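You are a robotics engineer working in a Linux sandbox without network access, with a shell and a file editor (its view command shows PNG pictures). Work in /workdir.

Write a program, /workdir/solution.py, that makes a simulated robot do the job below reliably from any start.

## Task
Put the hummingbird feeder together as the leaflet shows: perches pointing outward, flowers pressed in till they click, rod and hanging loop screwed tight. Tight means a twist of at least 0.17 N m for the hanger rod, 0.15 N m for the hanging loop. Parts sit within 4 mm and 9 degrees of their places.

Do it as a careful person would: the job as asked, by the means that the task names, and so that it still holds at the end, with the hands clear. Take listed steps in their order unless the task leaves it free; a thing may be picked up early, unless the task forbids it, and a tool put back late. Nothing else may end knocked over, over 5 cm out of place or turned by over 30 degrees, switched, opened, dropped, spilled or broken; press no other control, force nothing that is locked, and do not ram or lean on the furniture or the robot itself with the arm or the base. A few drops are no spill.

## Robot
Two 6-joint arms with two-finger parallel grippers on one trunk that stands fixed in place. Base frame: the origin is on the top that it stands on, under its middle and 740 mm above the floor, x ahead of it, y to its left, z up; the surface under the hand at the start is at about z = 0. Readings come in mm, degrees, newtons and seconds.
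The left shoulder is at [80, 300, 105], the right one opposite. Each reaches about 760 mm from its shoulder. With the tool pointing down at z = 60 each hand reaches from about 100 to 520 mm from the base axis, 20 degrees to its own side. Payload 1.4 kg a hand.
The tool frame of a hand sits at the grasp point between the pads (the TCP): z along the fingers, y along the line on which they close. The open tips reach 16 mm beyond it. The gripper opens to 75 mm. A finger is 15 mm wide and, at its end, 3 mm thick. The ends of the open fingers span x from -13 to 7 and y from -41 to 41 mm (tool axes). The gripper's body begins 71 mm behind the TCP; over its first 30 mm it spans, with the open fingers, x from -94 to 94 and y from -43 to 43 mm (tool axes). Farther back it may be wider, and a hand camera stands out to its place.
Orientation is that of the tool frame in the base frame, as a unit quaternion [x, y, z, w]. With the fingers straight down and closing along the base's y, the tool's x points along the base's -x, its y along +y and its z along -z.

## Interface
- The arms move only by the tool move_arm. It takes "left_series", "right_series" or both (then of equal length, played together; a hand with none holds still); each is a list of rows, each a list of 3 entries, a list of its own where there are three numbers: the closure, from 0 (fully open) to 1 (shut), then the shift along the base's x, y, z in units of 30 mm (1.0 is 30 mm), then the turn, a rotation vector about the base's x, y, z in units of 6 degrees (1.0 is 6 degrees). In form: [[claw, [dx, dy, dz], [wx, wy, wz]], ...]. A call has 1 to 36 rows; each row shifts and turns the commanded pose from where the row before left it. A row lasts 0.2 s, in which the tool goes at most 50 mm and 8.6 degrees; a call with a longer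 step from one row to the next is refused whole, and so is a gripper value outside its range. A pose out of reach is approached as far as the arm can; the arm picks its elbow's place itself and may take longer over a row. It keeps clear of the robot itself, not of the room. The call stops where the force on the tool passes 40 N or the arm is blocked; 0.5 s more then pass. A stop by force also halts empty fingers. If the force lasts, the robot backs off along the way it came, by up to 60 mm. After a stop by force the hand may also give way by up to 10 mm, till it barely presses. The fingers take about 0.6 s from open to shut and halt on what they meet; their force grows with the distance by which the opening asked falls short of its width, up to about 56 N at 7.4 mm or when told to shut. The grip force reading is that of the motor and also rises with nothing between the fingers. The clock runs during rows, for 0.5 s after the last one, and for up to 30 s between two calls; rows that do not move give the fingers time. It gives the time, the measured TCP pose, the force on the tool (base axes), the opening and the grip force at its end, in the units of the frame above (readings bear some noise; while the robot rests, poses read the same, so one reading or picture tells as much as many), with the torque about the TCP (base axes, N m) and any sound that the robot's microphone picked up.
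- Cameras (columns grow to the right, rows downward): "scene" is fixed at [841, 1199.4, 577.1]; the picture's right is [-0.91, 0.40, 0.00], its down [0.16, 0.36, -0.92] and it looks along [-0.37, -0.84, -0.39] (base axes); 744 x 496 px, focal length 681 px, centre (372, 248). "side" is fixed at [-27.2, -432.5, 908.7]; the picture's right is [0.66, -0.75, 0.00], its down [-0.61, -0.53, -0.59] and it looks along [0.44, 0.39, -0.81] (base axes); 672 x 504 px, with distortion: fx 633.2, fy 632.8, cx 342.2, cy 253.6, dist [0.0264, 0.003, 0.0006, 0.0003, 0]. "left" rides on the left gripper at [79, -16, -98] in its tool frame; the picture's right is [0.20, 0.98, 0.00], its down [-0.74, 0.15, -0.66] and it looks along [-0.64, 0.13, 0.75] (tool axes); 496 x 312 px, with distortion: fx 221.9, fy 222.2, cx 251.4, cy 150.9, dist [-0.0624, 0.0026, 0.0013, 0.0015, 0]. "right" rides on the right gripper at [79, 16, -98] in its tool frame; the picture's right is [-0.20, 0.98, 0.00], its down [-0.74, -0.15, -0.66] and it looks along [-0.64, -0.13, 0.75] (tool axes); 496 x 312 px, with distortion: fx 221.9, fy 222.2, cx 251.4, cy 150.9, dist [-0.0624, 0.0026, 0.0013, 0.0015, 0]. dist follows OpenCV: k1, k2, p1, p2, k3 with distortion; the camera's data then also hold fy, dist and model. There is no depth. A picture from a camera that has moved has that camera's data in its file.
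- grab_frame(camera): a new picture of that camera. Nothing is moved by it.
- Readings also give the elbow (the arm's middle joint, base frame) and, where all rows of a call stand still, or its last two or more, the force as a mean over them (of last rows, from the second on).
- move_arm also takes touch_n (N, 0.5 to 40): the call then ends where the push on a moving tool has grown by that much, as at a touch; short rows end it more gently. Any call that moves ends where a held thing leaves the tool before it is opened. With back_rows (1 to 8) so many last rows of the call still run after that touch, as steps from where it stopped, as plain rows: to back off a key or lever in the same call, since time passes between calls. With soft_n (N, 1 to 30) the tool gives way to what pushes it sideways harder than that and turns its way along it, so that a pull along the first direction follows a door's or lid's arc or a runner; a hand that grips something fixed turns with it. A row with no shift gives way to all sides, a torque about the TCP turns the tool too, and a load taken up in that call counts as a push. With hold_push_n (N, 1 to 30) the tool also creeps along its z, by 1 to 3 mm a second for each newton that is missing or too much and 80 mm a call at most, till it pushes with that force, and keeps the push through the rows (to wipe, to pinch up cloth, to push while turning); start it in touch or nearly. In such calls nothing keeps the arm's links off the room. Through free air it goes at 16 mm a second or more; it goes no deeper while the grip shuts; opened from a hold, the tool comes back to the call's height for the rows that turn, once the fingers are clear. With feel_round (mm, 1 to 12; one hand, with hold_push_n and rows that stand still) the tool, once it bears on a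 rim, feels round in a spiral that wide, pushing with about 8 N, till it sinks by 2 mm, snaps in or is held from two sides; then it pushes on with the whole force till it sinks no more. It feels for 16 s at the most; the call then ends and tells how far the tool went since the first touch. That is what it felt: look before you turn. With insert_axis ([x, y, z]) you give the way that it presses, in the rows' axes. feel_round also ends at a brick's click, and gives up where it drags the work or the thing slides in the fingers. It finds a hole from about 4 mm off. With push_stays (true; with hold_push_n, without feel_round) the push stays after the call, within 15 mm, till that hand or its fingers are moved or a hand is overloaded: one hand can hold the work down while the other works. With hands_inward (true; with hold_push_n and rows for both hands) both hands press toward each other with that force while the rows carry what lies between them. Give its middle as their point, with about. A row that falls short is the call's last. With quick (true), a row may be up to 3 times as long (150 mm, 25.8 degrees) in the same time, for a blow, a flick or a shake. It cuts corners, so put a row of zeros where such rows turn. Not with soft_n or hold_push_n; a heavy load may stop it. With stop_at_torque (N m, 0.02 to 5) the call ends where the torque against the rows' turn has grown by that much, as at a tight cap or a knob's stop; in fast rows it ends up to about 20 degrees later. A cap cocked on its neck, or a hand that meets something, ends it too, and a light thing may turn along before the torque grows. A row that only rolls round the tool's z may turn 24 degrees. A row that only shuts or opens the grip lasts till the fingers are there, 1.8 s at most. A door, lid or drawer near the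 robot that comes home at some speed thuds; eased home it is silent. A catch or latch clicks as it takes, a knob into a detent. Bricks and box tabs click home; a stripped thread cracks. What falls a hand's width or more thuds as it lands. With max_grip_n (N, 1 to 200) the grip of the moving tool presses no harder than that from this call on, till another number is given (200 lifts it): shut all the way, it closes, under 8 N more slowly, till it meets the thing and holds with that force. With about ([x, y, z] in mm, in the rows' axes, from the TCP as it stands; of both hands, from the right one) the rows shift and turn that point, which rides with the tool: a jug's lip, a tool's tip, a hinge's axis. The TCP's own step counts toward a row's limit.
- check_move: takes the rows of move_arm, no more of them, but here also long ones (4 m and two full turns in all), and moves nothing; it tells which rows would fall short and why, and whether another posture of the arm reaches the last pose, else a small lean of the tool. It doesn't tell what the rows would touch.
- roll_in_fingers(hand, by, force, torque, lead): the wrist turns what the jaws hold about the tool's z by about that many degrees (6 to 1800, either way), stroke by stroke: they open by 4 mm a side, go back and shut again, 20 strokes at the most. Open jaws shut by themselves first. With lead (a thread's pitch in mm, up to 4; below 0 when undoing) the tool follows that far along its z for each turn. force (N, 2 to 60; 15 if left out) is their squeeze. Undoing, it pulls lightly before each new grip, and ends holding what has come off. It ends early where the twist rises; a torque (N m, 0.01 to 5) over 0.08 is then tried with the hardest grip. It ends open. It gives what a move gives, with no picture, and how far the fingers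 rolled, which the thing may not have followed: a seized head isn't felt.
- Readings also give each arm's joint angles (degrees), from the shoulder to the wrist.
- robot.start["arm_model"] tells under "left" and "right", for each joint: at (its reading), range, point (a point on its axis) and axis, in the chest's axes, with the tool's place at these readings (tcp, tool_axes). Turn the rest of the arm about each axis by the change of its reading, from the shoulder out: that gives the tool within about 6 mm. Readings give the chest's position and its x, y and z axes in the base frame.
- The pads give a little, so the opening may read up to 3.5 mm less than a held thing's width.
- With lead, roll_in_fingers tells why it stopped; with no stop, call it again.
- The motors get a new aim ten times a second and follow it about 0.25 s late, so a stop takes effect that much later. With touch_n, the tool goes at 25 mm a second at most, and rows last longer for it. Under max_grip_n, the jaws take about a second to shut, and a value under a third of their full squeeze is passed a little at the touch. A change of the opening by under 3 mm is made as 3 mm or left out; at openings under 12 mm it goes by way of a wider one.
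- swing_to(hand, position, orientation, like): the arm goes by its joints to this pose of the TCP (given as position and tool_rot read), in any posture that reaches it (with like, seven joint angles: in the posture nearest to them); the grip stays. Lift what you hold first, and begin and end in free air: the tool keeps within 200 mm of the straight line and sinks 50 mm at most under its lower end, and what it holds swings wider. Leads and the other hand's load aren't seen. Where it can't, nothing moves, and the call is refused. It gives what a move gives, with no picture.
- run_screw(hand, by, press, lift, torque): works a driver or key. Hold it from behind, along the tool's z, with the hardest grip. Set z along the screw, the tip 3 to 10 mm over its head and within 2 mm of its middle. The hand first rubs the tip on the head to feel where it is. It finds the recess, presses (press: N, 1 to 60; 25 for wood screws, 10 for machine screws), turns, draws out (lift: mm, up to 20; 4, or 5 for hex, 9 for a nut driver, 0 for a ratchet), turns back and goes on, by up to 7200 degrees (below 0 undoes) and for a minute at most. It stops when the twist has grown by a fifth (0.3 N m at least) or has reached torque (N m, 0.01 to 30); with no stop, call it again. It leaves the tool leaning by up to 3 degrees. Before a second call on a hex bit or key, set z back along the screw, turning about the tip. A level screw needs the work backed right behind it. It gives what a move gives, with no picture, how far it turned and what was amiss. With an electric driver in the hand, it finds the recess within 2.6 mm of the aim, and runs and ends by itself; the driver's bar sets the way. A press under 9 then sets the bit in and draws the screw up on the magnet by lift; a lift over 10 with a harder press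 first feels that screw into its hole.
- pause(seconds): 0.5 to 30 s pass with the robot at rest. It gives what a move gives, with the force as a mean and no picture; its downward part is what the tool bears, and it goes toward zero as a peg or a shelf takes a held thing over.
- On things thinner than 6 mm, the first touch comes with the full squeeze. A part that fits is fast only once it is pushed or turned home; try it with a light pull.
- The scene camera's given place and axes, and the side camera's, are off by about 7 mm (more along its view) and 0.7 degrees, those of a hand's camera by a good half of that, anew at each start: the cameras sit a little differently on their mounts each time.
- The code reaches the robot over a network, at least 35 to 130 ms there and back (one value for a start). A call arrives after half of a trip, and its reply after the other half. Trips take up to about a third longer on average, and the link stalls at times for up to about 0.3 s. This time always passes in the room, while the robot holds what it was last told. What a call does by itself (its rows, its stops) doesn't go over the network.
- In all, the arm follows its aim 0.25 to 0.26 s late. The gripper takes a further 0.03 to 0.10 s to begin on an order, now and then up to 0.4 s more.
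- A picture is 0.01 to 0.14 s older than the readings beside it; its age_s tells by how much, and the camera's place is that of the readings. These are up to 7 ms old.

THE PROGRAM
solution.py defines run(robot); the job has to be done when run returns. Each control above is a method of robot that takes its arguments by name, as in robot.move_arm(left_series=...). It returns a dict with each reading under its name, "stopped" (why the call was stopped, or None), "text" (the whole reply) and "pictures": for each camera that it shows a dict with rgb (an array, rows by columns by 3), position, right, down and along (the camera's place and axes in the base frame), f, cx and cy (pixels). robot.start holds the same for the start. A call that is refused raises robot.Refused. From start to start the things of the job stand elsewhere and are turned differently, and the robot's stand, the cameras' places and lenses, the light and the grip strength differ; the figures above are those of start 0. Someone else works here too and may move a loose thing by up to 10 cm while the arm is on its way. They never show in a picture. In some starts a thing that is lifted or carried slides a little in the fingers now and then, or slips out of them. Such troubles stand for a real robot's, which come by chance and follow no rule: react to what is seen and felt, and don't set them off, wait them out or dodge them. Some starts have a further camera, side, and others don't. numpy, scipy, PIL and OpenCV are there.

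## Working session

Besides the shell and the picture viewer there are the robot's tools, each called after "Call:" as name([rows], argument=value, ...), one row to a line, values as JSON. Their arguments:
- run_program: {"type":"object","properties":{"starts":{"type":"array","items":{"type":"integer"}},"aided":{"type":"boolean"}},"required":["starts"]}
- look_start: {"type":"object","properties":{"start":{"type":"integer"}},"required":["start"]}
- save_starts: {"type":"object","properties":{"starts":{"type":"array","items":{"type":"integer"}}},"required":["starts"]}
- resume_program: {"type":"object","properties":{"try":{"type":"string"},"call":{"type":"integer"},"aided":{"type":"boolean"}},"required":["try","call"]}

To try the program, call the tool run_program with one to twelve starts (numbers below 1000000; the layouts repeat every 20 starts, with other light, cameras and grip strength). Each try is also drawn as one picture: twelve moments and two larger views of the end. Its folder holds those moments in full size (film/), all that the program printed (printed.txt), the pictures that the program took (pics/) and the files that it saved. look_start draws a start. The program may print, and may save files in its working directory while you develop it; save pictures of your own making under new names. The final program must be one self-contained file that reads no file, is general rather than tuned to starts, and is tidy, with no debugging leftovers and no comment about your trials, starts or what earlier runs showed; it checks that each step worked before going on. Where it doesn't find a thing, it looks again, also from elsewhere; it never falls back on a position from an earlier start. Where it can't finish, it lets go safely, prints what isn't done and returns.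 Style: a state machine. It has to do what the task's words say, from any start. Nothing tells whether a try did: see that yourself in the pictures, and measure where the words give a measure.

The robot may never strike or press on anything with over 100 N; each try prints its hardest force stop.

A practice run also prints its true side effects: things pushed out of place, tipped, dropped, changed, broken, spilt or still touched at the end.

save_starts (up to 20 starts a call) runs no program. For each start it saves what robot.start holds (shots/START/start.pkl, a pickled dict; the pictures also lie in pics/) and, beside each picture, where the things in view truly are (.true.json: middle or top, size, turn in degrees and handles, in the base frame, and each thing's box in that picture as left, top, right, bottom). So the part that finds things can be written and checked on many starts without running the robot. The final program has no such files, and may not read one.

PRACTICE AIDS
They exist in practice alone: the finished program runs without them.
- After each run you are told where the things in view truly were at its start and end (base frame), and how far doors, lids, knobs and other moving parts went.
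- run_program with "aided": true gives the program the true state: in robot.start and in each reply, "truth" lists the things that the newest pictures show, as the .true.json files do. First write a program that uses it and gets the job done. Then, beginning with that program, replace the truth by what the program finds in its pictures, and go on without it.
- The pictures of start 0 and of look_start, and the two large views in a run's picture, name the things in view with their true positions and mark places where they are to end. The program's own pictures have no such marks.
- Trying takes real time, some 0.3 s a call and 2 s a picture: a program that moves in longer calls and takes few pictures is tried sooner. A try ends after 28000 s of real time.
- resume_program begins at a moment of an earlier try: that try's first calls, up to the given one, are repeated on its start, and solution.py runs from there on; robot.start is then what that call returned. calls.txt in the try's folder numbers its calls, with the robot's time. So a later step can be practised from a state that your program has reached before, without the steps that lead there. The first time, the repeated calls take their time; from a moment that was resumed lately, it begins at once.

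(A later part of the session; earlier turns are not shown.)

```bash
cd /workdir && ls && wc -l src/*.py
```

```text
pics
runs
shots
solution.py
src
start0
tmp
    19 src/e0.py
    43 src/e1.py
    55 src/e2.py
    39 src/e3.py
    43 src/e4.py
    89 src/kin0.py
   112 src/p00_head.py
    98 src/p10_mesh.py
    45 src/p15_parts.py
   314 src/p20_view.py
   126 src/p30_body.py
   210 src/p40_arm.py
   212 src/p50_world.py
   141 src/p60_calib.py
   272 src/p70_find.py
    93 src/p75_feeder.py
   226 src/p80_plan.py
   544 src/p90_job.py
  2681 total
```

```bash
cd /workdir && cat src/p90_*.py
```

```text
# ---------------------------------------------------------------- the job
WANTED = [(COVER, 1), (FLOWER, 4), (MOAT, 1), (ROD, 1), (LOOP, 1), (PERCH, 4)]   # the plainest colours first
WHOLE_TABLE = on_table(10, TABLE[10::10, 10::10]).reshape(-1, 3)
PATIENCE, MOST_STATES = 12, 900   # setbacks in a row without a part gained; states in all
TWIST, IDLE_TWIST = 0.30, 0.06    # N m to which the threads are drawn up; what the motors' friction adds to it


class Job:
    """The state machine: each state does one step, checks it and returns the next state."""

    def __init__(self, robot):
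        self.robot = robot
        self.arms = [Arm(robot, name) for name in SIDES]
        self.world = World(self.arms)
        self.world.things = [Thing(kind, np.eye(4)) for kind in (UNSEEN_PARTS, UNSEEN_ROD, UNSEEN_LEAFLET)]
        self.feeder = self.move = self.seat = self.stroke = None
        self.views, self.leads = [], []   # views that still show how things lie; spots worth a closer look
        self.taps = []                    # by how much the part seemed too high whenever it met the rim of its socket
        self.calibrated = self.sited = self.astray = self.home = self.inspected = False
        self.rounds = self.searches = self.setbacks = self.tries = self.turned = 0

    def run(self):
        state = self.begin
        for _ in range(MOST_STATES):
            try:
                state = state()
            except (Trouble, self.robot.Refused) as trouble:
                print(f"{state.__name__}: {trouble}")
                self.setbacks += 1
                state = self.recover
            if state is None or self.setbacks > PATIENCE:
                break
        self.stand_down()

    @property
    def step(self):
        return self.feeder.steps_left()[0]

    def decide(self):
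        if self.feeder is None:
            return self.find_basin
        if not self.calibrated:
            return self.calibrate_arms
        if self.astray:
            return self.find_feeder_again
        if any(arm.load for arm in self.arms):
            return self.line_up if self.move.mounts else self.lay_down
        if any(len(self.world.all(kind)) < count for kind, count in WANTED):
            return self.search
        if not self.sited:
            return self.choose_site
        if not self.feeder.steps_left():
            return None if self.inspected else self.inspect
        return self.choose_part if self.feeder.free_seats(self.step) else self.take_thread

    # ------------------------------------------------------------ looking
    def look_from(self, arm, postures):
        self.world.park(self.world.other(arm))
        views = []
        for q in postures:
            self.world.go(arm, q)
            views.append(self.world.look(arm))
        return views

    def survey(self, spots, count):
        """Views down on some spots of the table, by each arm that is near enough."""
        self.rounds += 1
        views = []
        for arm in self.arms:
            near = spots[np.linalg.norm(spots[:, :2] - arm.foot, axis=1) < 660]
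            if len(near):
                self.world.park(self.world.other(arm))
                views += self.look_from(arm, lookouts(self.world, arm, near, count, self.rounds))
        return views

    def close_looks(self, point, count, arm=None, near=190, far=270):
        """Views of a point from different sides."""
        self.rounds += 1
        arm = arm or min(self.arms, key=lambda arm: norm(point[:2] - arm.foot) + 1000 * bool(arm.load))
        self.world.park(self.world.other(arm))
        Q = vantages(self.world, arm, point, near, far, seed=self.rounds)
        Q = Q if len(Q) > 10 else vantages(self.world, arm, point, near, far + 200, 3000, seed=self.rounds)
        return self.look_from(arm, handy(arm, Q, point, count) if len(Q) else [])

    def begin(self):
        for arm in self.arms:
            arm.resync()
            arm.grip(WIDEST)
        return self.decide

    def find_basin(self):
        self.views += self.survey(WHOLE_TABLE, 6)
        for arm in self.arms:
            own = [view for view in self.views if view.arm is arm]
            arm.white = np.median([view.own_white() for view in own], 0) if own else None
            for view in own:
                view.balance(arm.white)
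        T = find_basin(self.views, BASIN.mesh)
        if T is None:
            raise Trouble("the basin is not in sight")
        self.feeder = Feeder(self.world, self.world.add(BASIN, T, []))
        return self.decide

    def calibrate_arms(self):
        """Looks at the basin from all round and learns from that where hands and cameras truly are."""
        basin = self.feeder.basin
        self.rounds += 1
        for arm in reversed(self.arms):
            self.world.park(self.world.other(arm))
            Q = vantages(self.world, arm, basin.centre, 200, 340, 2000, 30, seed=self.rounds)
            self.views += self.look_from(arm, varied(Q, arm.q, 8) if len(Q) else [])
        fingers = {arm: fit_fingers(arm, self.views) for arm in self.arms}
        for _ in range(2):
            seen = [(view, sight_basin(view, BASIN.mesh, basin.T)) for view in self.views]
            sightings = [Sighting(view, basin, found) for view, found in seen if found.score > 0.55 and found.seen > 150]
            if min(sum(s.arm is arm for s in sightings) for arm in self.arms) < 5 or np.median(calibrate(self.arms, sightings, fingers)) > 4:
                self.world.drop(BASIN)
                self.feeder, self.views = None, []
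                raise Trouble("the views of the basin do not agree")
            for view in self.views:
                self.world.frame(view)
        self.calibrated = True
        self.world.explain(self.views)
        return self.take_stock

    def take_stock(self):
        """Finds in the views what has not been found yet."""
        world, self.leads = self.world, []
        for kind, probes, turns in FURNISHINGS:
            if not world.all(kind):
                score, T = find_furnishing(self.views, kind, probes, turns)
                if score > 0.2:
                    views = best_views(self.views, apply(T, kind.centre * (1, 1, 0.3)), 8)
                    world.add(kind, fit(views, kind.mesh, T, spread((6, 6, 0.01), (0.01, 0.01, 3))).T, self.views)
        for kind, count in WANTED:
            doubtful = find_parts(world, self.views, kind, count - len(world.all(kind)))
            self.leads += doubtful[:count - len(world.all(kind))]
        for unseen, found in ((UNSEEN_LEAFLET, world.all(LEAFLET)), (UNSEEN_ROD, world.all(ROD)), (UNSEEN_PARTS, self.decide() != self.search)):
            if found:
                world.drop(unseen)
        return self.decide

    def search(self):
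        """Looks again for missing parts: closely where they may be, and now and then over the whole table."""
        self.searches += 1
        self.setbacks += self.searches > 3
        if self.leads and self.searches % 3:
            views = [view for spot in self.leads for view in self.close_looks(np.r_[spot[:2], 10], 3)]
        else:
            views = self.survey(WHOLE_TABLE, 6)
        self.world.explain(views)
        self.views += views
        return self.take_stock

    def lose(self, thing, spot):
        """Forgets a part that is not where it was taken to be, so that it is looked for round a spot."""
        self.views, self.leads, self.searches = [], [spot], 0
        if thing is self.feeder.basin:
            self.astray = True
        else:
            self.world.things.remove(thing)

    def find_feeder_again(self):
        feeder, middle = self.feeder, self.feeder.basin.centre
        self.searches += 1
        views = self.close_looks(middle, 3, None, 300, 380) if self.searches % 3 else self.survey(WHOLE_TABLE, 4)
        T = find_basin(views, feeder.mesh(), heading(feeder.T[:3, 0]))
        if T is None:
            raise Trouble("the feeder is not in sight")
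        feeder.move_to(T)
        self.astray = not feeder.sight(best_views(views, feeder.basin.centre, 3))
        self.sited &= norm(feeder.basin.centre - middle) < 20 or len(feeder.parts(ROD)) > 0
        return self.decide

    # ------------------------------------------------------------ choosing
    def layouts(self, thing):
        """Ways to put a thing down, as poses and prices; the better sort first."""
        if thing is self.feeder.basin:
            yield basin_sites(self.world, thing, self.feeder.parts())
            return
        if thing.kind is self.step.kind:
            yield or_dropped(*handy_layouts(self.world, thing, self.feeder.goals(self.step), self.step.rise))
        yield or_dropped(*turned_layouts(self.world, thing))

    def plan_laying(self, thing):
        moves = (plan_move(self.world, thing, *layouts, firm=False) for layouts in self.layouts(thing))
        return next((move for move in moves if move.cost < np.inf), Move())

    def choose_site(self):
        """The feeder is built where both hands reach all of it."""
        self.move = self.plan_laying(self.feeder.basin)
        self.sited = self.move.cost == np.inf or gap(self.move.goal, self.feeder.T)[0] < 1
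        return self.decide if self.sited else self.approach

    def choose_part(self):
        """Takes the handiest part for the step; if none can go straight on, one is laid better, or what is in its way."""
        world, step = self.world, self.step
        loose = self.feeder.loose(step.kind)
        self.move = handiest(plan_move(world, thing, self.feeder.goals(step), rise=step.rise) for thing in loose)
        self.move.mounts, self.tries, self.taps = self.move.cost < np.inf, 0, []
        if not self.move.mounts:
            self.move = handiest(map(self.plan_laying, loose))
        if self.move.cost == np.inf:
            near = [thing for kind, _ in WANTED for thing in self.feeder.loose(kind)
                    if any(0 < norm(thing.centre - part.centre) < kind.size + 60 for part in loose)]
            self.move = handiest(map(self.plan_laying, near))
        if self.move.cost == np.inf:
            self.lose(loose[0], loose[0].centre)
            raise Trouble(f"there is no way to take the {step.kind.name}")
        return self.approach

    # ------------------------------------------------------------ taking
    def sight_part(self, thing, views):
        """Corrects the pose of a thing that lies on the table; gives it up for lost if it is not there."""
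        if thing is self.feeder.basin:
            there = self.feeder.sight(views)
        else:
            found = refit(views, thing, self.world.meshes_near(thing.centre, thing.kind.size + 20, [thing]))
            there = found.score > 0.62
            thing.T = settled(thing.kind, found.T) if there else thing.T
        if not there:
            self.lose(thing, thing.centre)
            raise Trouble(f"the {thing.kind.name} is not as it was seen")

    def approach(self):
        world, move = self.world, self.move
        arm, thing, before = move.arm, move.thing, move.thing.T
        Q = arm.reach(np.array([moved(thing.T @ move.tool, height * UP) for height in (65, 50, LIFT)]))
        q = Q[np.argmax(room_in_joints(Q) > 2)]
        wide = world.clearance(arm, q[None], hand_balls(arm.side, WIDEST), other=False)[0] > 10
        world.park(world.other(arm))
        arm.grip(WIDEST if wide else move.grip.width + SLACK)
        self.views = self.look_from(arm, [q])
        self.sight_part(thing, self.views)
        same = (np.array(gap(before @ move.tool, thing.T @ move.tool)) < (15, 25)).all()
        return self.grasp if same and taking_costs(world, arm, thing, move.grip, move.tool[None])[0] < np.inf else self.decide

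    def grasp(self):
        world, move = self.world, self.move
        arm, thing, grip = move.arm, move.thing, move.grip
        arm.grip(grip.width + SLACK)
        arm.line(moved(thing.T @ move.tool, 20 * UP))
        self.sight_part(thing, [world.look(arm)] + self.views)
        self.views, T = [], thing.T @ move.tool
        tip = apply(inv(move.tool), grip.spot)
        arm.line(T, 4)
        if apply(arm.pose, tip)[2] > apply(T, tip)[2] + 1.2:
            arm.nod(tip, apply(T, tip)[2])
        arm.grip(0, grip.squeeze)
        if not fits(arm.width, grip.width):
            raise Trouble(f"the fingers did not close on the {thing.kind.name} as they should")
        hold = inv(arm.pose) @ thing.T
        arm.load, arm.hold = thing, shift(y=-apply(hold, grip.spot)[1]) @ hold
        arm.line(moved(T, LIFT * UP), 5, push=np.r_[0, 0, BASIN_WEIGHT * (thing.kind is BASIN), 0, 0, 0])
        self.sight_load(arm, world.look(arm))
        return self.decide

    def sight_load(self, arm, view):
        """Checks that a hand still holds its load, and measures how."""
        if not fits(arm.width, self.move.grip.width):
            raise Trouble(f"the {arm.load.kind.name} has slipped in the fingers")
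        found = fit_held(view, arm, self.world.meshes_near(arm.pose[:3, 3], 80, [arm.load]))
        if found.score > 0.5:
            arm.hold = inv(arm.pose) @ found.T
        return found.score > 0.5

    # ------------------------------------------------------------ putting down
    def let_go(self, arm, width, rise):
        """Opens the fingers as wide as there is room for, and takes them straight up."""
        thing, arm.load = arm.load, None
        if arm.push.any():
            arm.press(0)
        roomy = [w for w in (width + 24, width + 16) if self.world.clearance(arm, arm.q[None], hand_balls(arm.side, w), [thing], False)[0] > 1.5]
        arm.grip(min((roomy + [width + 8])[0], WIDEST))
        arm.line(moved(arm.pose, rise * UP), 5)

    def lay_down(self):
        world, move = self.world, self.move
        arm, thing = move.arm, move.thing
        for goals, prices in self.layouts(thing):
            k = cheapest_end(world, arm, thing, goals @ inv(arm.hold), prices, move.grip, LIFT)[1]
            if k is not None:
                break
        else:
            raise Trouble(f"there is no place for the {thing.kind.name}")
        self.sight_load(arm, self.look_from(arm, [moved(goals[k], LIFT * UP) @ inv(arm.hold)])[0])
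        arm.line(goals[k] @ inv(arm.hold), 4, free=False)
        lowest = apply(arm.hold, thing.kind.mesh.V[apply(arm.pose @ arm.hold, thing.kind.mesh.V)[:, 2].argmin()])
        arm.nod(lowest, apply(goals[k], thing.kind.mesh.V)[:, 2].min() - 1.5)
        thing.T = arm.pose @ arm.hold
        self.let_go(arm, move.grip.width, LIFT)
        if thing is self.feeder.basin:
            self.feeder.move_to(levelled(thing.T))
            self.sited, self.astray = True, not self.feeder.sight(self.close_looks(thing.centre, 2, arm))
        else:
            self.setbacks += 1
            self.lose(thing, thing.centre)
        return self.decide

    # ------------------------------------------------------------ putting together
    def goal(self, above=0.0):
        return moved(self.feeder.parts(self.step.carrier)[0].T @ self.seat, above * UP)

    def height(self, arm):
        """How far the part in a hand is above its seat."""
        return (arm.pose @ arm.hold - self.goal())[2, 3]

    def measure(self, arm, doubt):
        """One picture tells both how the part is held and where its socket is, so the arm's own errors drop out."""
        view = self.world.look(arm)
        load = arm.load.kind.mesh.at(arm.pose @ arm.hold)
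        if not self.feeder.sight([view], load, doubt):
            self.lose(self.feeder.basin, self.feeder.basin.centre)
            raise Trouble("the feeder is not where it was")
        if self.step.carrier is COVER:
            self.feeder.sight_cover([view], load)
        if not self.sight_load(arm, view):
            self.move.mounts = False
            raise Trouble(f"the {arm.load.kind.name} is not seen well in the fingers")

    def line_up(self):
        step, arm = self.step, self.move.arm
        tools = self.feeder.goals(step) @ inv(arm.hold)
        prices = np.array([gap(T, arm.pose)[1] / 200 for T in tools])
        k = cheapest_end(self.world, arm, arm.load, shift(z=2) @ tools, prices, self.move.grip, step.rise)[1]
        self.tries += 1
        if k is None or self.tries > 4:
            self.move.mounts = False
            return self.lay_down
        self.seat = self.feeder.seats(step)[k]
        self.world.park(self.world.other(arm))
        self.world.go(arm, moved(tools[k], step.rise * UP))
        self.measure(arm, 4)
        return self.enter if gap(tools[k], self.goal() @ inv(arm.hold))[1] < 6 else self.line_up

    def aim_off(self, arm):
        """How far beside the socket to aim. A picture leaves distances in doubt, and the height of a tap on the rim tells them."""
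        sight = unit(apply(arm.pose, arm.hold[:3, 3]) - apply(arm.pose, arm.mount[:3, 3]))
        error = np.clip(sum(self.taps) / (len(self.taps) + 0.2) / sight[2], -3, 3) * sight * (1, 1, 0)
        k = max(len(self.taps) - 1, 0)
        return error + rz(heading(sight)) @ (0.8 * np.cos(2.4 * k), 0.4 * np.sin(2.4 * k), 0) * k ** 0.5

    def enter(self):
        """Sets the part's end into the mouth of its socket."""
        step, arm = self.step, self.move.arm
        off = self.aim_off(arm)
        for _ in range(3):
            arm.hover(moved(self.goal(step.touch), off) @ inv(arm.hold), arm.hold[:3, 3], step.lead + 4)
            self.measure(arm, 1.5)
            if norm(arm.miss(arm.hold[:3, 3], self.goal(step.touch)[:3, 3] + off)) < 0.9:
                break
        arm.heard = ""
        arm.nod(arm.hold[:3, 3], self.goal(step.touch - 7)[2, 3])
        if -3.5 < self.height(arm) - step.touch < -1.5:
            arm.stir(5, 6)
        if self.height(arm) - step.touch < -3.5:
            return self.push_home
        self.measure(arm, 1.5)
        self.taps.append(self.height(arm) - step.touch)
        arm.line(moved(arm.pose, (step.lead + 10) * UP), 4)
        return self.enter if len(self.taps) % 3 else self.line_up

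    def push_home(self):
        step, arm = self.step, self.move.arm
        arm.line(moved(arm.pose, -self.height(arm) * UP), 2.5, free=False)
        arm.press(3)
        for force in (8, 14, 20, 26) if step.kind is FLOWER else ():
            if "snap" not in arm.heard:
                arm.press(force, 4)
        for radius in (4, 7):
            if self.height(arm) > 3 and "snap" not in arm.heard:
                arm.stir(radius, 8)
        if self.height(arm) > 4.5 and "snap" not in arm.heard:
            raise Trouble(f"the {step.kind.name} did not go home")
        thing, carrier = arm.load, self.feeder.parts(step.carrier)[0]
        self.feeder.attach(thing, carrier.place @ self.seat)
        self.let_go(arm, self.move.grip.width, step.rise)
        return self.check_part

    def misplaced(self, thing, views):
        """Whether some views show that a mounted part does not sit in its place."""
        found = fit(views, thing.kind.mesh, thing.T, spread(2, 5), self.feeder.mesh([thing]).at(self.feeder.T))
        tilt = gap(found.T, thing.T)[1] if thing.kind is PERCH else angle_between(found.T[:3, 2], UP) / DEG
        return found.score < 0.55 or norm(apply(found.T, thing.kind.centre) - thing.centre) > 3.5 or tilt > 8

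    def confirm(self, thing, arm=None):
        """Looks closely at a mounted part that seemed amiss; if it is, it counts as loose again."""
        views = self.close_looks(thing.centre, 3, arm)
        if not self.feeder.sight(views) or self.misplaced(thing, views):
            self.lose(thing, thing.centre)
            raise Trouble(f"the {thing.kind.name} does not sit in its place")

    def check_part(self):
        arm, thing = self.move.arm, self.move.thing
        views = [self.world.look(arm)]
        if not self.feeder.sight(views) or self.misplaced(thing, views):
            self.confirm(thing, arm)
        print(f"{thing.kind.name} {len(self.feeder.parts(thing.kind))} is on")
        self.setbacks = self.turned = 0
        return self.decide

    # ------------------------------------------------------------ screwing
    def hub(self):
        return apply(self.feeder.T, (0, 0, self.step.thread.height))

    def facing(self):
        """The heading of the part that is being screwed on, if it is a flat one."""
        return heading(self.feeder.parts(LOOP)[0].T[:3, 0]) if self.step.kind is LOOP else None

    def take_thread(self):
        """Brings an open hand round the part, where it has a long stroke before it."""
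        world, thread, facing = self.world, self.step.thread, self.facing()
        strokes = plan_strokes(world, self.hub(), thread.depth, thread.opening)
        if not strokes:
            raise Trouble(f"no hand can turn the {self.step.kind.name}")
        self.stroke = max(strokes, key=lambda stroke: min(stroke.room(facing if self.home else None), 170 * DEG)
                          + stroke.tool[2, 2] * -0.8 + 0.2 * (stroke.arm is self.move.arm))
        arm, start = self.stroke.arm, self.stroke.start(facing)
        world.park(world.other(arm))
        arm.grip(thread.opening)
        if not self.feeder.sight(self.look_from(arm, [self.stroke.at(self.hub(), start)[0] @ shift(z=-35)])):
            self.lose(self.feeder.basin, self.feeder.basin.centre)
            raise Trouble("the feeder is not where it was")
        arm.line(self.stroke.at(self.hub(), start)[0], 5)
        return self.tighten if self.home else self.screw

    def swing(self, to, down=0.0, **how):
        """Leads the hand round the feeder's axis to a heading."""
        stroke = self.stroke
        headings = np.linspace(stroke.now(), to, int(abs(to - stroke.now()) / (7.5 * DEG)) + 2)[1:]
        stroke.arm.follow(stroke.arm.reach(stroke.at(self.hub() - down * UP, headings)), **how)

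    def note_turn(self, facing):
        """Books where the part that is being screwed on has got to."""
        step = self.step
        sunk = step.thread.travel if self.home else min(self.turned, step.thread.travel)
        self.feeder.attach(self.feeder.parts(step.kind)[0], pose(rz(facing - heading(self.feeder.T[:3, 0])), step.seats[0][:3, 3] - sunk * UP))

    def screw(self):
        """One stroke; it ends early where the thread comes home."""
        kind, thread, stroke, arm = self.step.kind, self.step.thread, self.stroke, self.stroke.arm
        arm.grip(0, thread.squeeze)
        if arm.width < thread.width - 3:
            raise Trouble(f"the fingers missed the {kind.name}")
        start, self.home = stroke.now(), arm.width > thread.width + 4
        if not self.home:
            try:
                self.swing(stroke.last, 0.4, free=False, stop_at_torque=0.12)
            except Trouble as trouble:
                if "torque" not in str(trouble):
                    raise
                self.home = True
        self.turned += (start - stroke.now()) / (2 * np.pi)
        self.note_turn(stroke.now())
        if self.turned > 2 * thread.travel + 4:
            raise Trouble(f"the {kind.name} does not come home")
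        arm.grip(thread.opening)
        if not self.home:
            self.swing(stroke.start(self.facing()))
        view = self.world.look(arm)
        self.feeder.sight([view], doubt=1.5)
        if self.home and kind is LOOP:
            loop = self.feeder.parts(LOOP)[0]
            fits = [fit([view], LOOP.mesh, loop.T @ pose(rz(turn * DEG)), spread(1, (1, 1, 15)), reach=4) for turn in (0, 20, 40)]
            self.note_turn(heading(max(fits, key=lambda found: found.score).T[:3, 0]))
        if self.home and stroke.room(self.facing()) < 45 * DEG:
            self.back_off(arm)
            return self.take_thread
        return self.tighten if self.home else self.screw

    def tighten(self):
        """Presses the feeder down so that it stays, and draws the thread up by feel."""
        thread, stroke, arm = self.step.thread, self.stroke, self.stroke.arm
        thing, start = self.feeder.parts(self.step.kind)[0], min(stroke.start(self.facing()), stroke.first - 6 * DEG)
        self.swing(start + 8 * DEG, still=0)
        self.swing(start)
        twists, twist = [0.0], 0.0
        arm.grip(0)
        for turn in np.arange(3, 45, 3) * DEG:
            self.swing(start - turn, push=np.r_[0, 0, -9, 0, 0, 0], free=False)
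            twists.append(arm.felt[5] - IDLE_TWIST)
            twist = max(twist, np.mean(twists[-2:]))
            if twist >= TWIST:
                break
        arm.press(0)
        self.home = twist > 0.12
        self.note_turn(stroke.now())
        arm.grip(thread.opening)
        self.back_off(arm)
        if twist < 0.75 * TWIST:
            raise Trouble(f"the {thing.kind.name} is not tight yet")
        print(f"{thing.kind.name} is tight, at about {twist:.2f} N m")
        thing.tight, self.home, self.setbacks = True, False, 0
        return self.decide

    def inspect(self):
        """A last look at the small parts, which a hand might have brushed out of their places."""
        views = self.close_looks(apply(self.feeder.T, (0, 0, 50)), 3, None, 280, 360)
        self.feeder.sight(views)
        for thing in self.feeder.parts(PERCH) + self.feeder.parts(FLOWER):
            if self.misplaced(thing, views):
                self.confirm(thing)
        self.inspected = True
        return self.decide

    # ------------------------------------------------------------ when something has gone wrong
    def back_off(self, arm):
        """Takes a hand away from whatever it is close to."""
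        T, balls = arm.pose, arm.balls()
        if self.world.clearance(arm, arm.q[None], balls, other=False)[0] < 12:
            directions = [UP] if arm.load else [UP, -T[:3, 2]]
            paths = [arm.reach(np.array([moved(T, far * way) for far in range(5, 51, 5)])) for way in directions]
            paths = [path[np.minimum.accumulate(room_in_joints(path)) > -2] for path in paths]
            paths = [path for path in paths if len(path)]
            if paths:
                arm.follow(max(paths, key=lambda path: self.world.clearance(arm, path, balls, other=False).sum()))

    def recover(self):
        for arm in self.arms:
            arm.press(-arm.push[2] if arm.load is not None and arm.load.kind is BASIN else 0)
            if arm.load and arm.width < self.move.grip.width / 2:
                thing, arm.load = arm.load, None
                self.lose(thing, arm.pose[:3, 3])
                arm.press(0)
            if not arm.load and arm.closure == 1:
                arm.grip(min(arm.width + SLACK, WIDEST))
            self.back_off(arm)
            arm.resync()
        return self.decide

    def stand_down(self):
        """Lets go safely, takes the hands clear and tells what is not done."""
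        for action in [self.lay_down] * any(arm.load for arm in self.arms) + [self.recover] * bool(self.setbacks) + [
                lambda arm=arm: self.world.park(arm) for arm in self.arms]:
            try:
                action()
            except (Trouble, self.robot.Refused) as trouble:
                print(f"standing down: {trouble}")
        left = self.feeder.steps_left() if self.feeder else STEPS
        print("not done: " + ", ".join(step.kind.name for step in left) if left else "the feeder is together")


def run(robot):
    Job(robot).run()
```

```bash
cd /workdir && cat src/p00_*.py src/p40_*.py
```

```text
"""Assembles the hummingbird feeder with two soft arms and their hand cameras."""
import copy
import itertools

import cv2
import numpy as np
from scipy.optimize import least_squares
from scipy.spatial.transform import Rotation

cv2.setNumThreads(1)

# ---------------------------------------------------------------- rigid motions
DEG = np.pi / 180
X_AXIS, Y_AXIS, UP = np.eye(3)
DOWNWARD = np.diag([-1.0, 1.0, -1.0])


def rx(a):
    c, s = np.cos(a), np.sin(a)
    return np.array([[1, 0, 0], [0, c, -s], [0, s, c]])


def ry(a):
    c, s = np.cos(a), np.sin(a)
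    return np.array([[c, 0, s], [0, 1, 0], [-s, 0, c]])


def rz(a):
    c, s = np.cos(a), np.sin(a)
    return np.array([[c, -s, 0], [s, c, 0], [0, 0, 1]])


def rotation(vector):
    return cv2.Rodrigues(np.asarray(vector, float))[0]


def rotvec(R):
    return Rotation.from_matrix(R).as_rotvec()


def pose(R=None, p=(0, 0, 0)):
    T = np.eye(4)
    if R is not None:
        T[:3, :3] = R
    T[:3, 3] = p
    return T


def shift(x=0.0, y=0.0, z=0.0):
    return pose(None, (x, y, z))


def inv(T):
    return pose(T[:3, :3].T, -T[:3, :3].T @ T[:3, 3])


def apply(T, points):
    return np.asarray(points, float) @ T[:3, :3].T + T[:3, 3]


def moved(T, by):
    return pose(T[:3, :3], T[:3, 3] + by)


def turned(T, R, about):
    return pose(R @ T[:3, :3], about + R @ (T[:3, 3] - about))


def norm(v):
    return float(np.linalg.norm(v))


def unit(v):
    v = np.asarray(v, float)
    return v / (np.linalg.norm(v, axis=-1, keepdims=True) + 1e-12)


def angle_between(a, b):
    return float(np.arccos(np.clip(unit(a) @ unit(b), -1, 1)))


def align(a, b):
    """The least rotation that takes direction a to direction b."""
    axis = np.cross(a, b)
    if norm(axis) < 1e-9:
        axis = np.cross(a, (0.3, 0.5, 0.8))
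    return rotation(unit(axis) * angle_between(a, b))


def gap(A, B):
    """Distance (mm) and angle (degrees) between two poses."""
    cosine = (np.trace(A[:3, :3].T @ B[:3, :3]) - 1) / 2
    return norm(A[:3, 3] - B[:3, 3]), float(np.arccos(np.clip(cosine, -1, 1)) / DEG)


def blend(A, B, t):
    R = rotation(t * rotvec(B[:3, :3] @ A[:3, :3].T)) @ A[:3, :3]
    return pose(R, A[:3, 3] + t * (B[:3, 3] - A[:3, 3]))


def wrap(a, period=2 * np.pi):
    return (a + period / 2) % period - period / 2


def heading(v):
    return float(np.arctan2(v[1], v[0]))


def sigmoid(x):
    return 1 / (1 + np.exp(-np.clip(x, -30, 30)))


# ---------------------------------------------------------------- moving an arm
STIFFNESS = np.array([80, 80, 80, 10, 10, 10.0])                 # N m for a radian
FRICTION = np.array([0.29, 0.32, 0.32, 0.52, 0.58, 0.48]) * DEG  # how far an unloaded joint trails its aim
DRAG = 0.115 / STIFFNESS                                         # and how much farther for a N m of load
GIVE = np.array([0.04, 0.04, 0.05, 0.33, 0.7, 0.4]) * DEG        # unread bending for a N m
PLAY = np.array([0.1, 0.05, 0.01, 0.01, 0.03, 0.05]) * DEG       # unread slack in the gears
RUN_UP = np.array([1.2, 1.2, 1.2, 1.8, 1.8, 1.8]) * DEG
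FREE, NOD = np.zeros(6), np.eye(6)[1]


class Trouble(Exception):
    """A step did not work out; the state machine decides what to try next."""


class Lag:
    """How far each joint comes to rest behind its aim, learnt as the arm moves."""

    def __init__(self):
        self.weights = np.tile([1.0, 0.0, 0.0], (6, 1))
        self.doubt = np.tile(np.diag([0.15, 0.4, 0.12 * DEG]) ** 2, (6, 1, 1))

    @staticmethod
    def terms(load, direction):
        return np.stack([direction * (FRICTION + DRAG * np.abs(load)), DRAG * load, np.ones_like(load)], -1)

    def expect(self, load, direction):
        return (self.terms(load, direction) * self.weights).sum(-1)

    def learn(self, joints, load, direction, lag):
        misses = np.clip(lag - self.expect(load, direction), -0.5 * DEG, 0.5 * DEG)
        for k in np.flatnonzero(joints):
            terms = self.terms(load, direction)[k]
            gain = self.doubt[k] @ terms / (terms @ self.doubt[k] @ terms + (0.18 * DEG) ** 2)
            self.weights[k] += gain * misses[k]
            self.doubt[k] += np.diag([0.01, 0.02, 0.015 * DEG]) ** 2 - np.outer(gain, terms @ self.doubt[k])


class Arm:
    """One arm. Poses are true ones: the readings are corrected by what calibration has found."""

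    def __init__(self, robot, name):
        self.robot, self.name, self.side = robot, name, SIDES[name]
        self.base, self.offsets, self.mount = np.eye(4), np.zeros(6), stated_mount(self.side)
        self.lag, self.direction = Lag(), np.zeros(6)
        self.push = FREE               # force and torque that the tool is told to exert
        self.closure, self.squeeze = 0.0, 200
        self.load = self.hold = None   # the thing in the fingers, and its pose in the tool's frame
        self.heard, self.white = "", None   # sounds so far; the table's colour in this arm's camera
        self.foot = np.array([60.0, 300 * self.side])
        self.take(robot.start)
        self.aim = self.read.copy()

    def take(self, reply):
        self.reply, key = reply, self.name + "_"
        self.read = inverse(self.side, pose(Rotation.from_quat(reply[key + "tool_rot"]).as_matrix(), reply[key + "position"]))
        self.felt = np.r_[reply.get(key + "mean force", reply[key + "wrist_force"]), reply[key + "ft_torque"]]
        self.width = reply[key + "grip_width"]
        self.heard += " " + str(reply.get("heard", ""))

    def torques(self, q, wrench):
        return jacobian(self.side, q).T @ (wrench * [1e-3, 1e-3, 1e-3, 1, 1, 1]) if wrench.any() else np.zeros(6)

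    @property
    def bent(self):
        """The joint angles as read, with the bending and slack that the motors don't see."""
        load = weight_torques(self.side, self.read) - self.torques(self.read, self.push)
        return self.read + GIVE * load - PLAY * self.direction

    @property
    def q(self):
        return self.bent + self.offsets

    @property
    def pose(self):
        return self.tools(self.q)[0]

    def tools(self, Q):
        return self.base @ link_frames(self.side, Q)[-1]

    def reach(self, tools):
        return inverse(self.side, inv(self.base) @ tools)

    def body(self, Q, tool_balls):
        """Balls that fill the whole arm, for each of some postures."""
        return np.concatenate([carry(self.base @ F, balls) for F, balls in zip(link_frames(self.side, Q), LINK_BALLS + [tool_balls])], 1)

    def balls(self, width=None):
        balls = hand_balls(self.side, self.width if width is None else width)
        return balls if self.load is None else np.vstack([balls, carry(self.hold[None], self.load.kind.balls)[0]])

    def resync(self):
        """Gives the arm an absolute aim where it stands, in free air."""
        T = forward(self.side, self.read)
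        self.aim = self.read.copy()
        self.take(self.robot.swing_to(hand=self.name, position=T[:3, 3].tolist(),
                                      orientation=Rotation.from_matrix(T[:3, :3]).as_quat().tolist()))

    def rows(self, aims):
        rows, before = [], forward(self.side, self.aim)
        for T in link_frames(self.side, aims)[-1]:
            step, turn = (T[:3, 3] - before[:3, 3]) / 30, rotvec(T[:3, :3] @ before[:3, :3].T) / (6 * DEG)
            parts = int(max(norm(step) / 1.6, norm(turn) / 1.4)) + 1
            rows += [[self.closure, (step / parts).tolist(), (turn / parts).tolist()]] * parts
            before = T
        return rows

    def send(self, aims, still=2, **extra):
        """Plays joint aims, one a row; raises Trouble if the robot did not go through with them."""
        aims = np.clip(aims, LOWEST + 0.3 * DEG, HIGHEST - 0.3 * DEG)
        rows = self.rows(aims) + [[self.closure, [0, 0, 0], [0, 0, 0]]] * still
        for first in range(0, len(rows), 36):
            reply = self.robot.move_arm(**{self.name + "_series": rows[first:first + 36]}, max_grip_n=self.squeeze, **extra)
            self.take(reply)
            short = [k for k in reply if "out of reach" in k]
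            if reply["stopped"] or short:
                self.aim = self.read.copy()
                raise Trouble(f"the {self.name} arm was stopped: {reply['stopped'] or short[0]}")
        self.aim = aims[-1].copy()

    def follow(self, path, push=None, still=2, free=True, **extra):
        """Goes through true joint angles, each joint led by its lag, while what the tool exerts goes over to push."""
        push = self.push if push is None else push
        at, run, aims = self.q, np.zeros(6), []
        for q, share in zip(path, np.linspace(0, 1, len(path) + 1)[1:]):
            effort = self.torques(q, self.push + share * (push - self.push))
            load = weight_torques(self.side, q) - effort
            step = np.where(np.abs(q - at) > 0.06 * DEG, q - at, 0)
            run = np.where(step * run < 0, step, run + step)
            at, self.direction = at + step, np.where(run, np.sign(run), self.direction)
            aims.append(q - self.offsets - GIVE * load + PLAY * self.direction + effort / STIFFNESS
                        + self.lag.expect(load, np.clip(run / (0.15 * DEG), -1, 1)))
        self.push = push
        self.send(np.array(aims), still, **extra)
        if free and still >= 2 and not push.any():
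            self.lag.learn(np.abs(run) > 0.7 * DEG, load, self.direction, self.aim - self.read)

    def straight(self, A, B, step=8.0, turn=3.0):
        """Joint angles along the straight way between two poses."""
        count = int(max(np.array(gap(A, B)) / (step, turn))) + 1
        path = self.reach(np.array([blend(A, B, (k + 1) / count) for k in range(count)]))
        if room_in_joints(path).min() < -4:
            raise Trouble(f"the {self.name} arm cannot go straight there")
        return path

    def line(self, T, step=8.0, **how):
        self.follow(self.straight(self.pose, T, step), **how)

    def travel(self, corners):
        """Goes by the joints through corner postures, easing in and out of each leg."""
        path, at = [], self.q
        for q in corners:
            tools = self.tools(np.linspace(at, q, 9))
            length = np.sum([gap(A, B) for A, B in zip(tools, tools[1:])], 0)
            count = int(max(length / (32, 6.2))) + 2
            t = np.arange(1, count + 1) / count
            path += list(at + (t - 0.5 * np.sin(2 * np.pi * t) / (2 * np.pi))[:, None] * (q - at))
            at = q
        self.follow(np.array(path))

    def lever(self, q, tip):
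        """How a point of the tool moves for a radian of each joint."""
        points = self.tools(q + 1e-4 * np.vstack([np.zeros(6), np.eye(6)])) @ np.r_[tip, 1]
        return (points[1:, :3] - points[0, :3]).T / 1e-4

    def miss(self, tip, target):
        """By how much a nod of the shoulder would take the tool's tip past a target."""
        turn = (target - apply(self.pose, tip))[2] / self.lever(self.q, tip)[2, 1]
        miss = apply(self.tools(self.q + NOD * turn)[0], tip) - target
        return miss * (1, 1, 0)

    def hover(self, T, tip, height=3.5, tolerance=0.45):
        """Stops where a nod of the shoulder alone brings the tool's tip to where pose T has it.

        The joints stick on small corrections, so every attempt is a fresh run-up."""
        target, lead = apply(T, tip), np.zeros(3)
        J = self.lever(self.reach(T), tip)
        signs = np.array([1, 1, 1, -1, -np.sign(J[:, 0] @ J[:, 4]) or 1, 1])
        run_up = signs * RUN_UP
        run_up[1] += max(J[2] @ run_up + 5, 0) / -J[2, 1]
        for attempt in range(9):
            q = self.reach(moved(T, lead)) + NOD * height / J[2, 1]
            self.follow(q - np.outer([1, 1, 0.6, 0.3, 0.1, 0], run_up))
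            miss = self.miss(tip, target)
            if norm(miss) < tolerance + 0.06 * attempt:
                break
            lead -= miss / (attempt + 2)

    def nod(self, tip, height):
        """Lowers the tool's tip to a height by the shoulder alone."""
        turn = (height - apply(self.pose, tip)[2]) / self.lever(self.q, tip)[2, 1]
        self.follow(self.q + np.outer(np.linspace(0, turn, 5)[1:], NOD), free=False)

    def press(self, force, rows=3):
        """Pushes straight down where the tool stands."""
        self.follow(np.tile(self.q, (rows, 1)), np.r_[0, 0, -force, 0, 0, 0], free=False)

    def stir(self, radius, depth):
        """Aims deeper and leads the tool round in a small spiral, so that what it holds finds its hole."""
        T, share = self.pose, np.arange(1, 25) / 24
        offsets = radius * np.sin(np.pi * share)[:, None] ** 0.5 * np.c_[np.cos(6 * np.pi * share), np.sin(6 * np.pi * share), 0 * share]
        self.follow(self.reach(np.array([moved(T, offset - depth * UP) for offset in offsets])), free=False)

    def grip(self, width, squeeze=200):
        self.closure, self.squeeze = float(np.clip(1 - width / WIDEST, 0, 1)), squeeze
        self.send(self.aim[None], 2)

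    def picture(self):
        view = View(self.robot.grab_frame(camera=self.name)["pictures"][self.name])
        view.arm, view.bent, view.opening = self, self.bent, self.width
        return view
```

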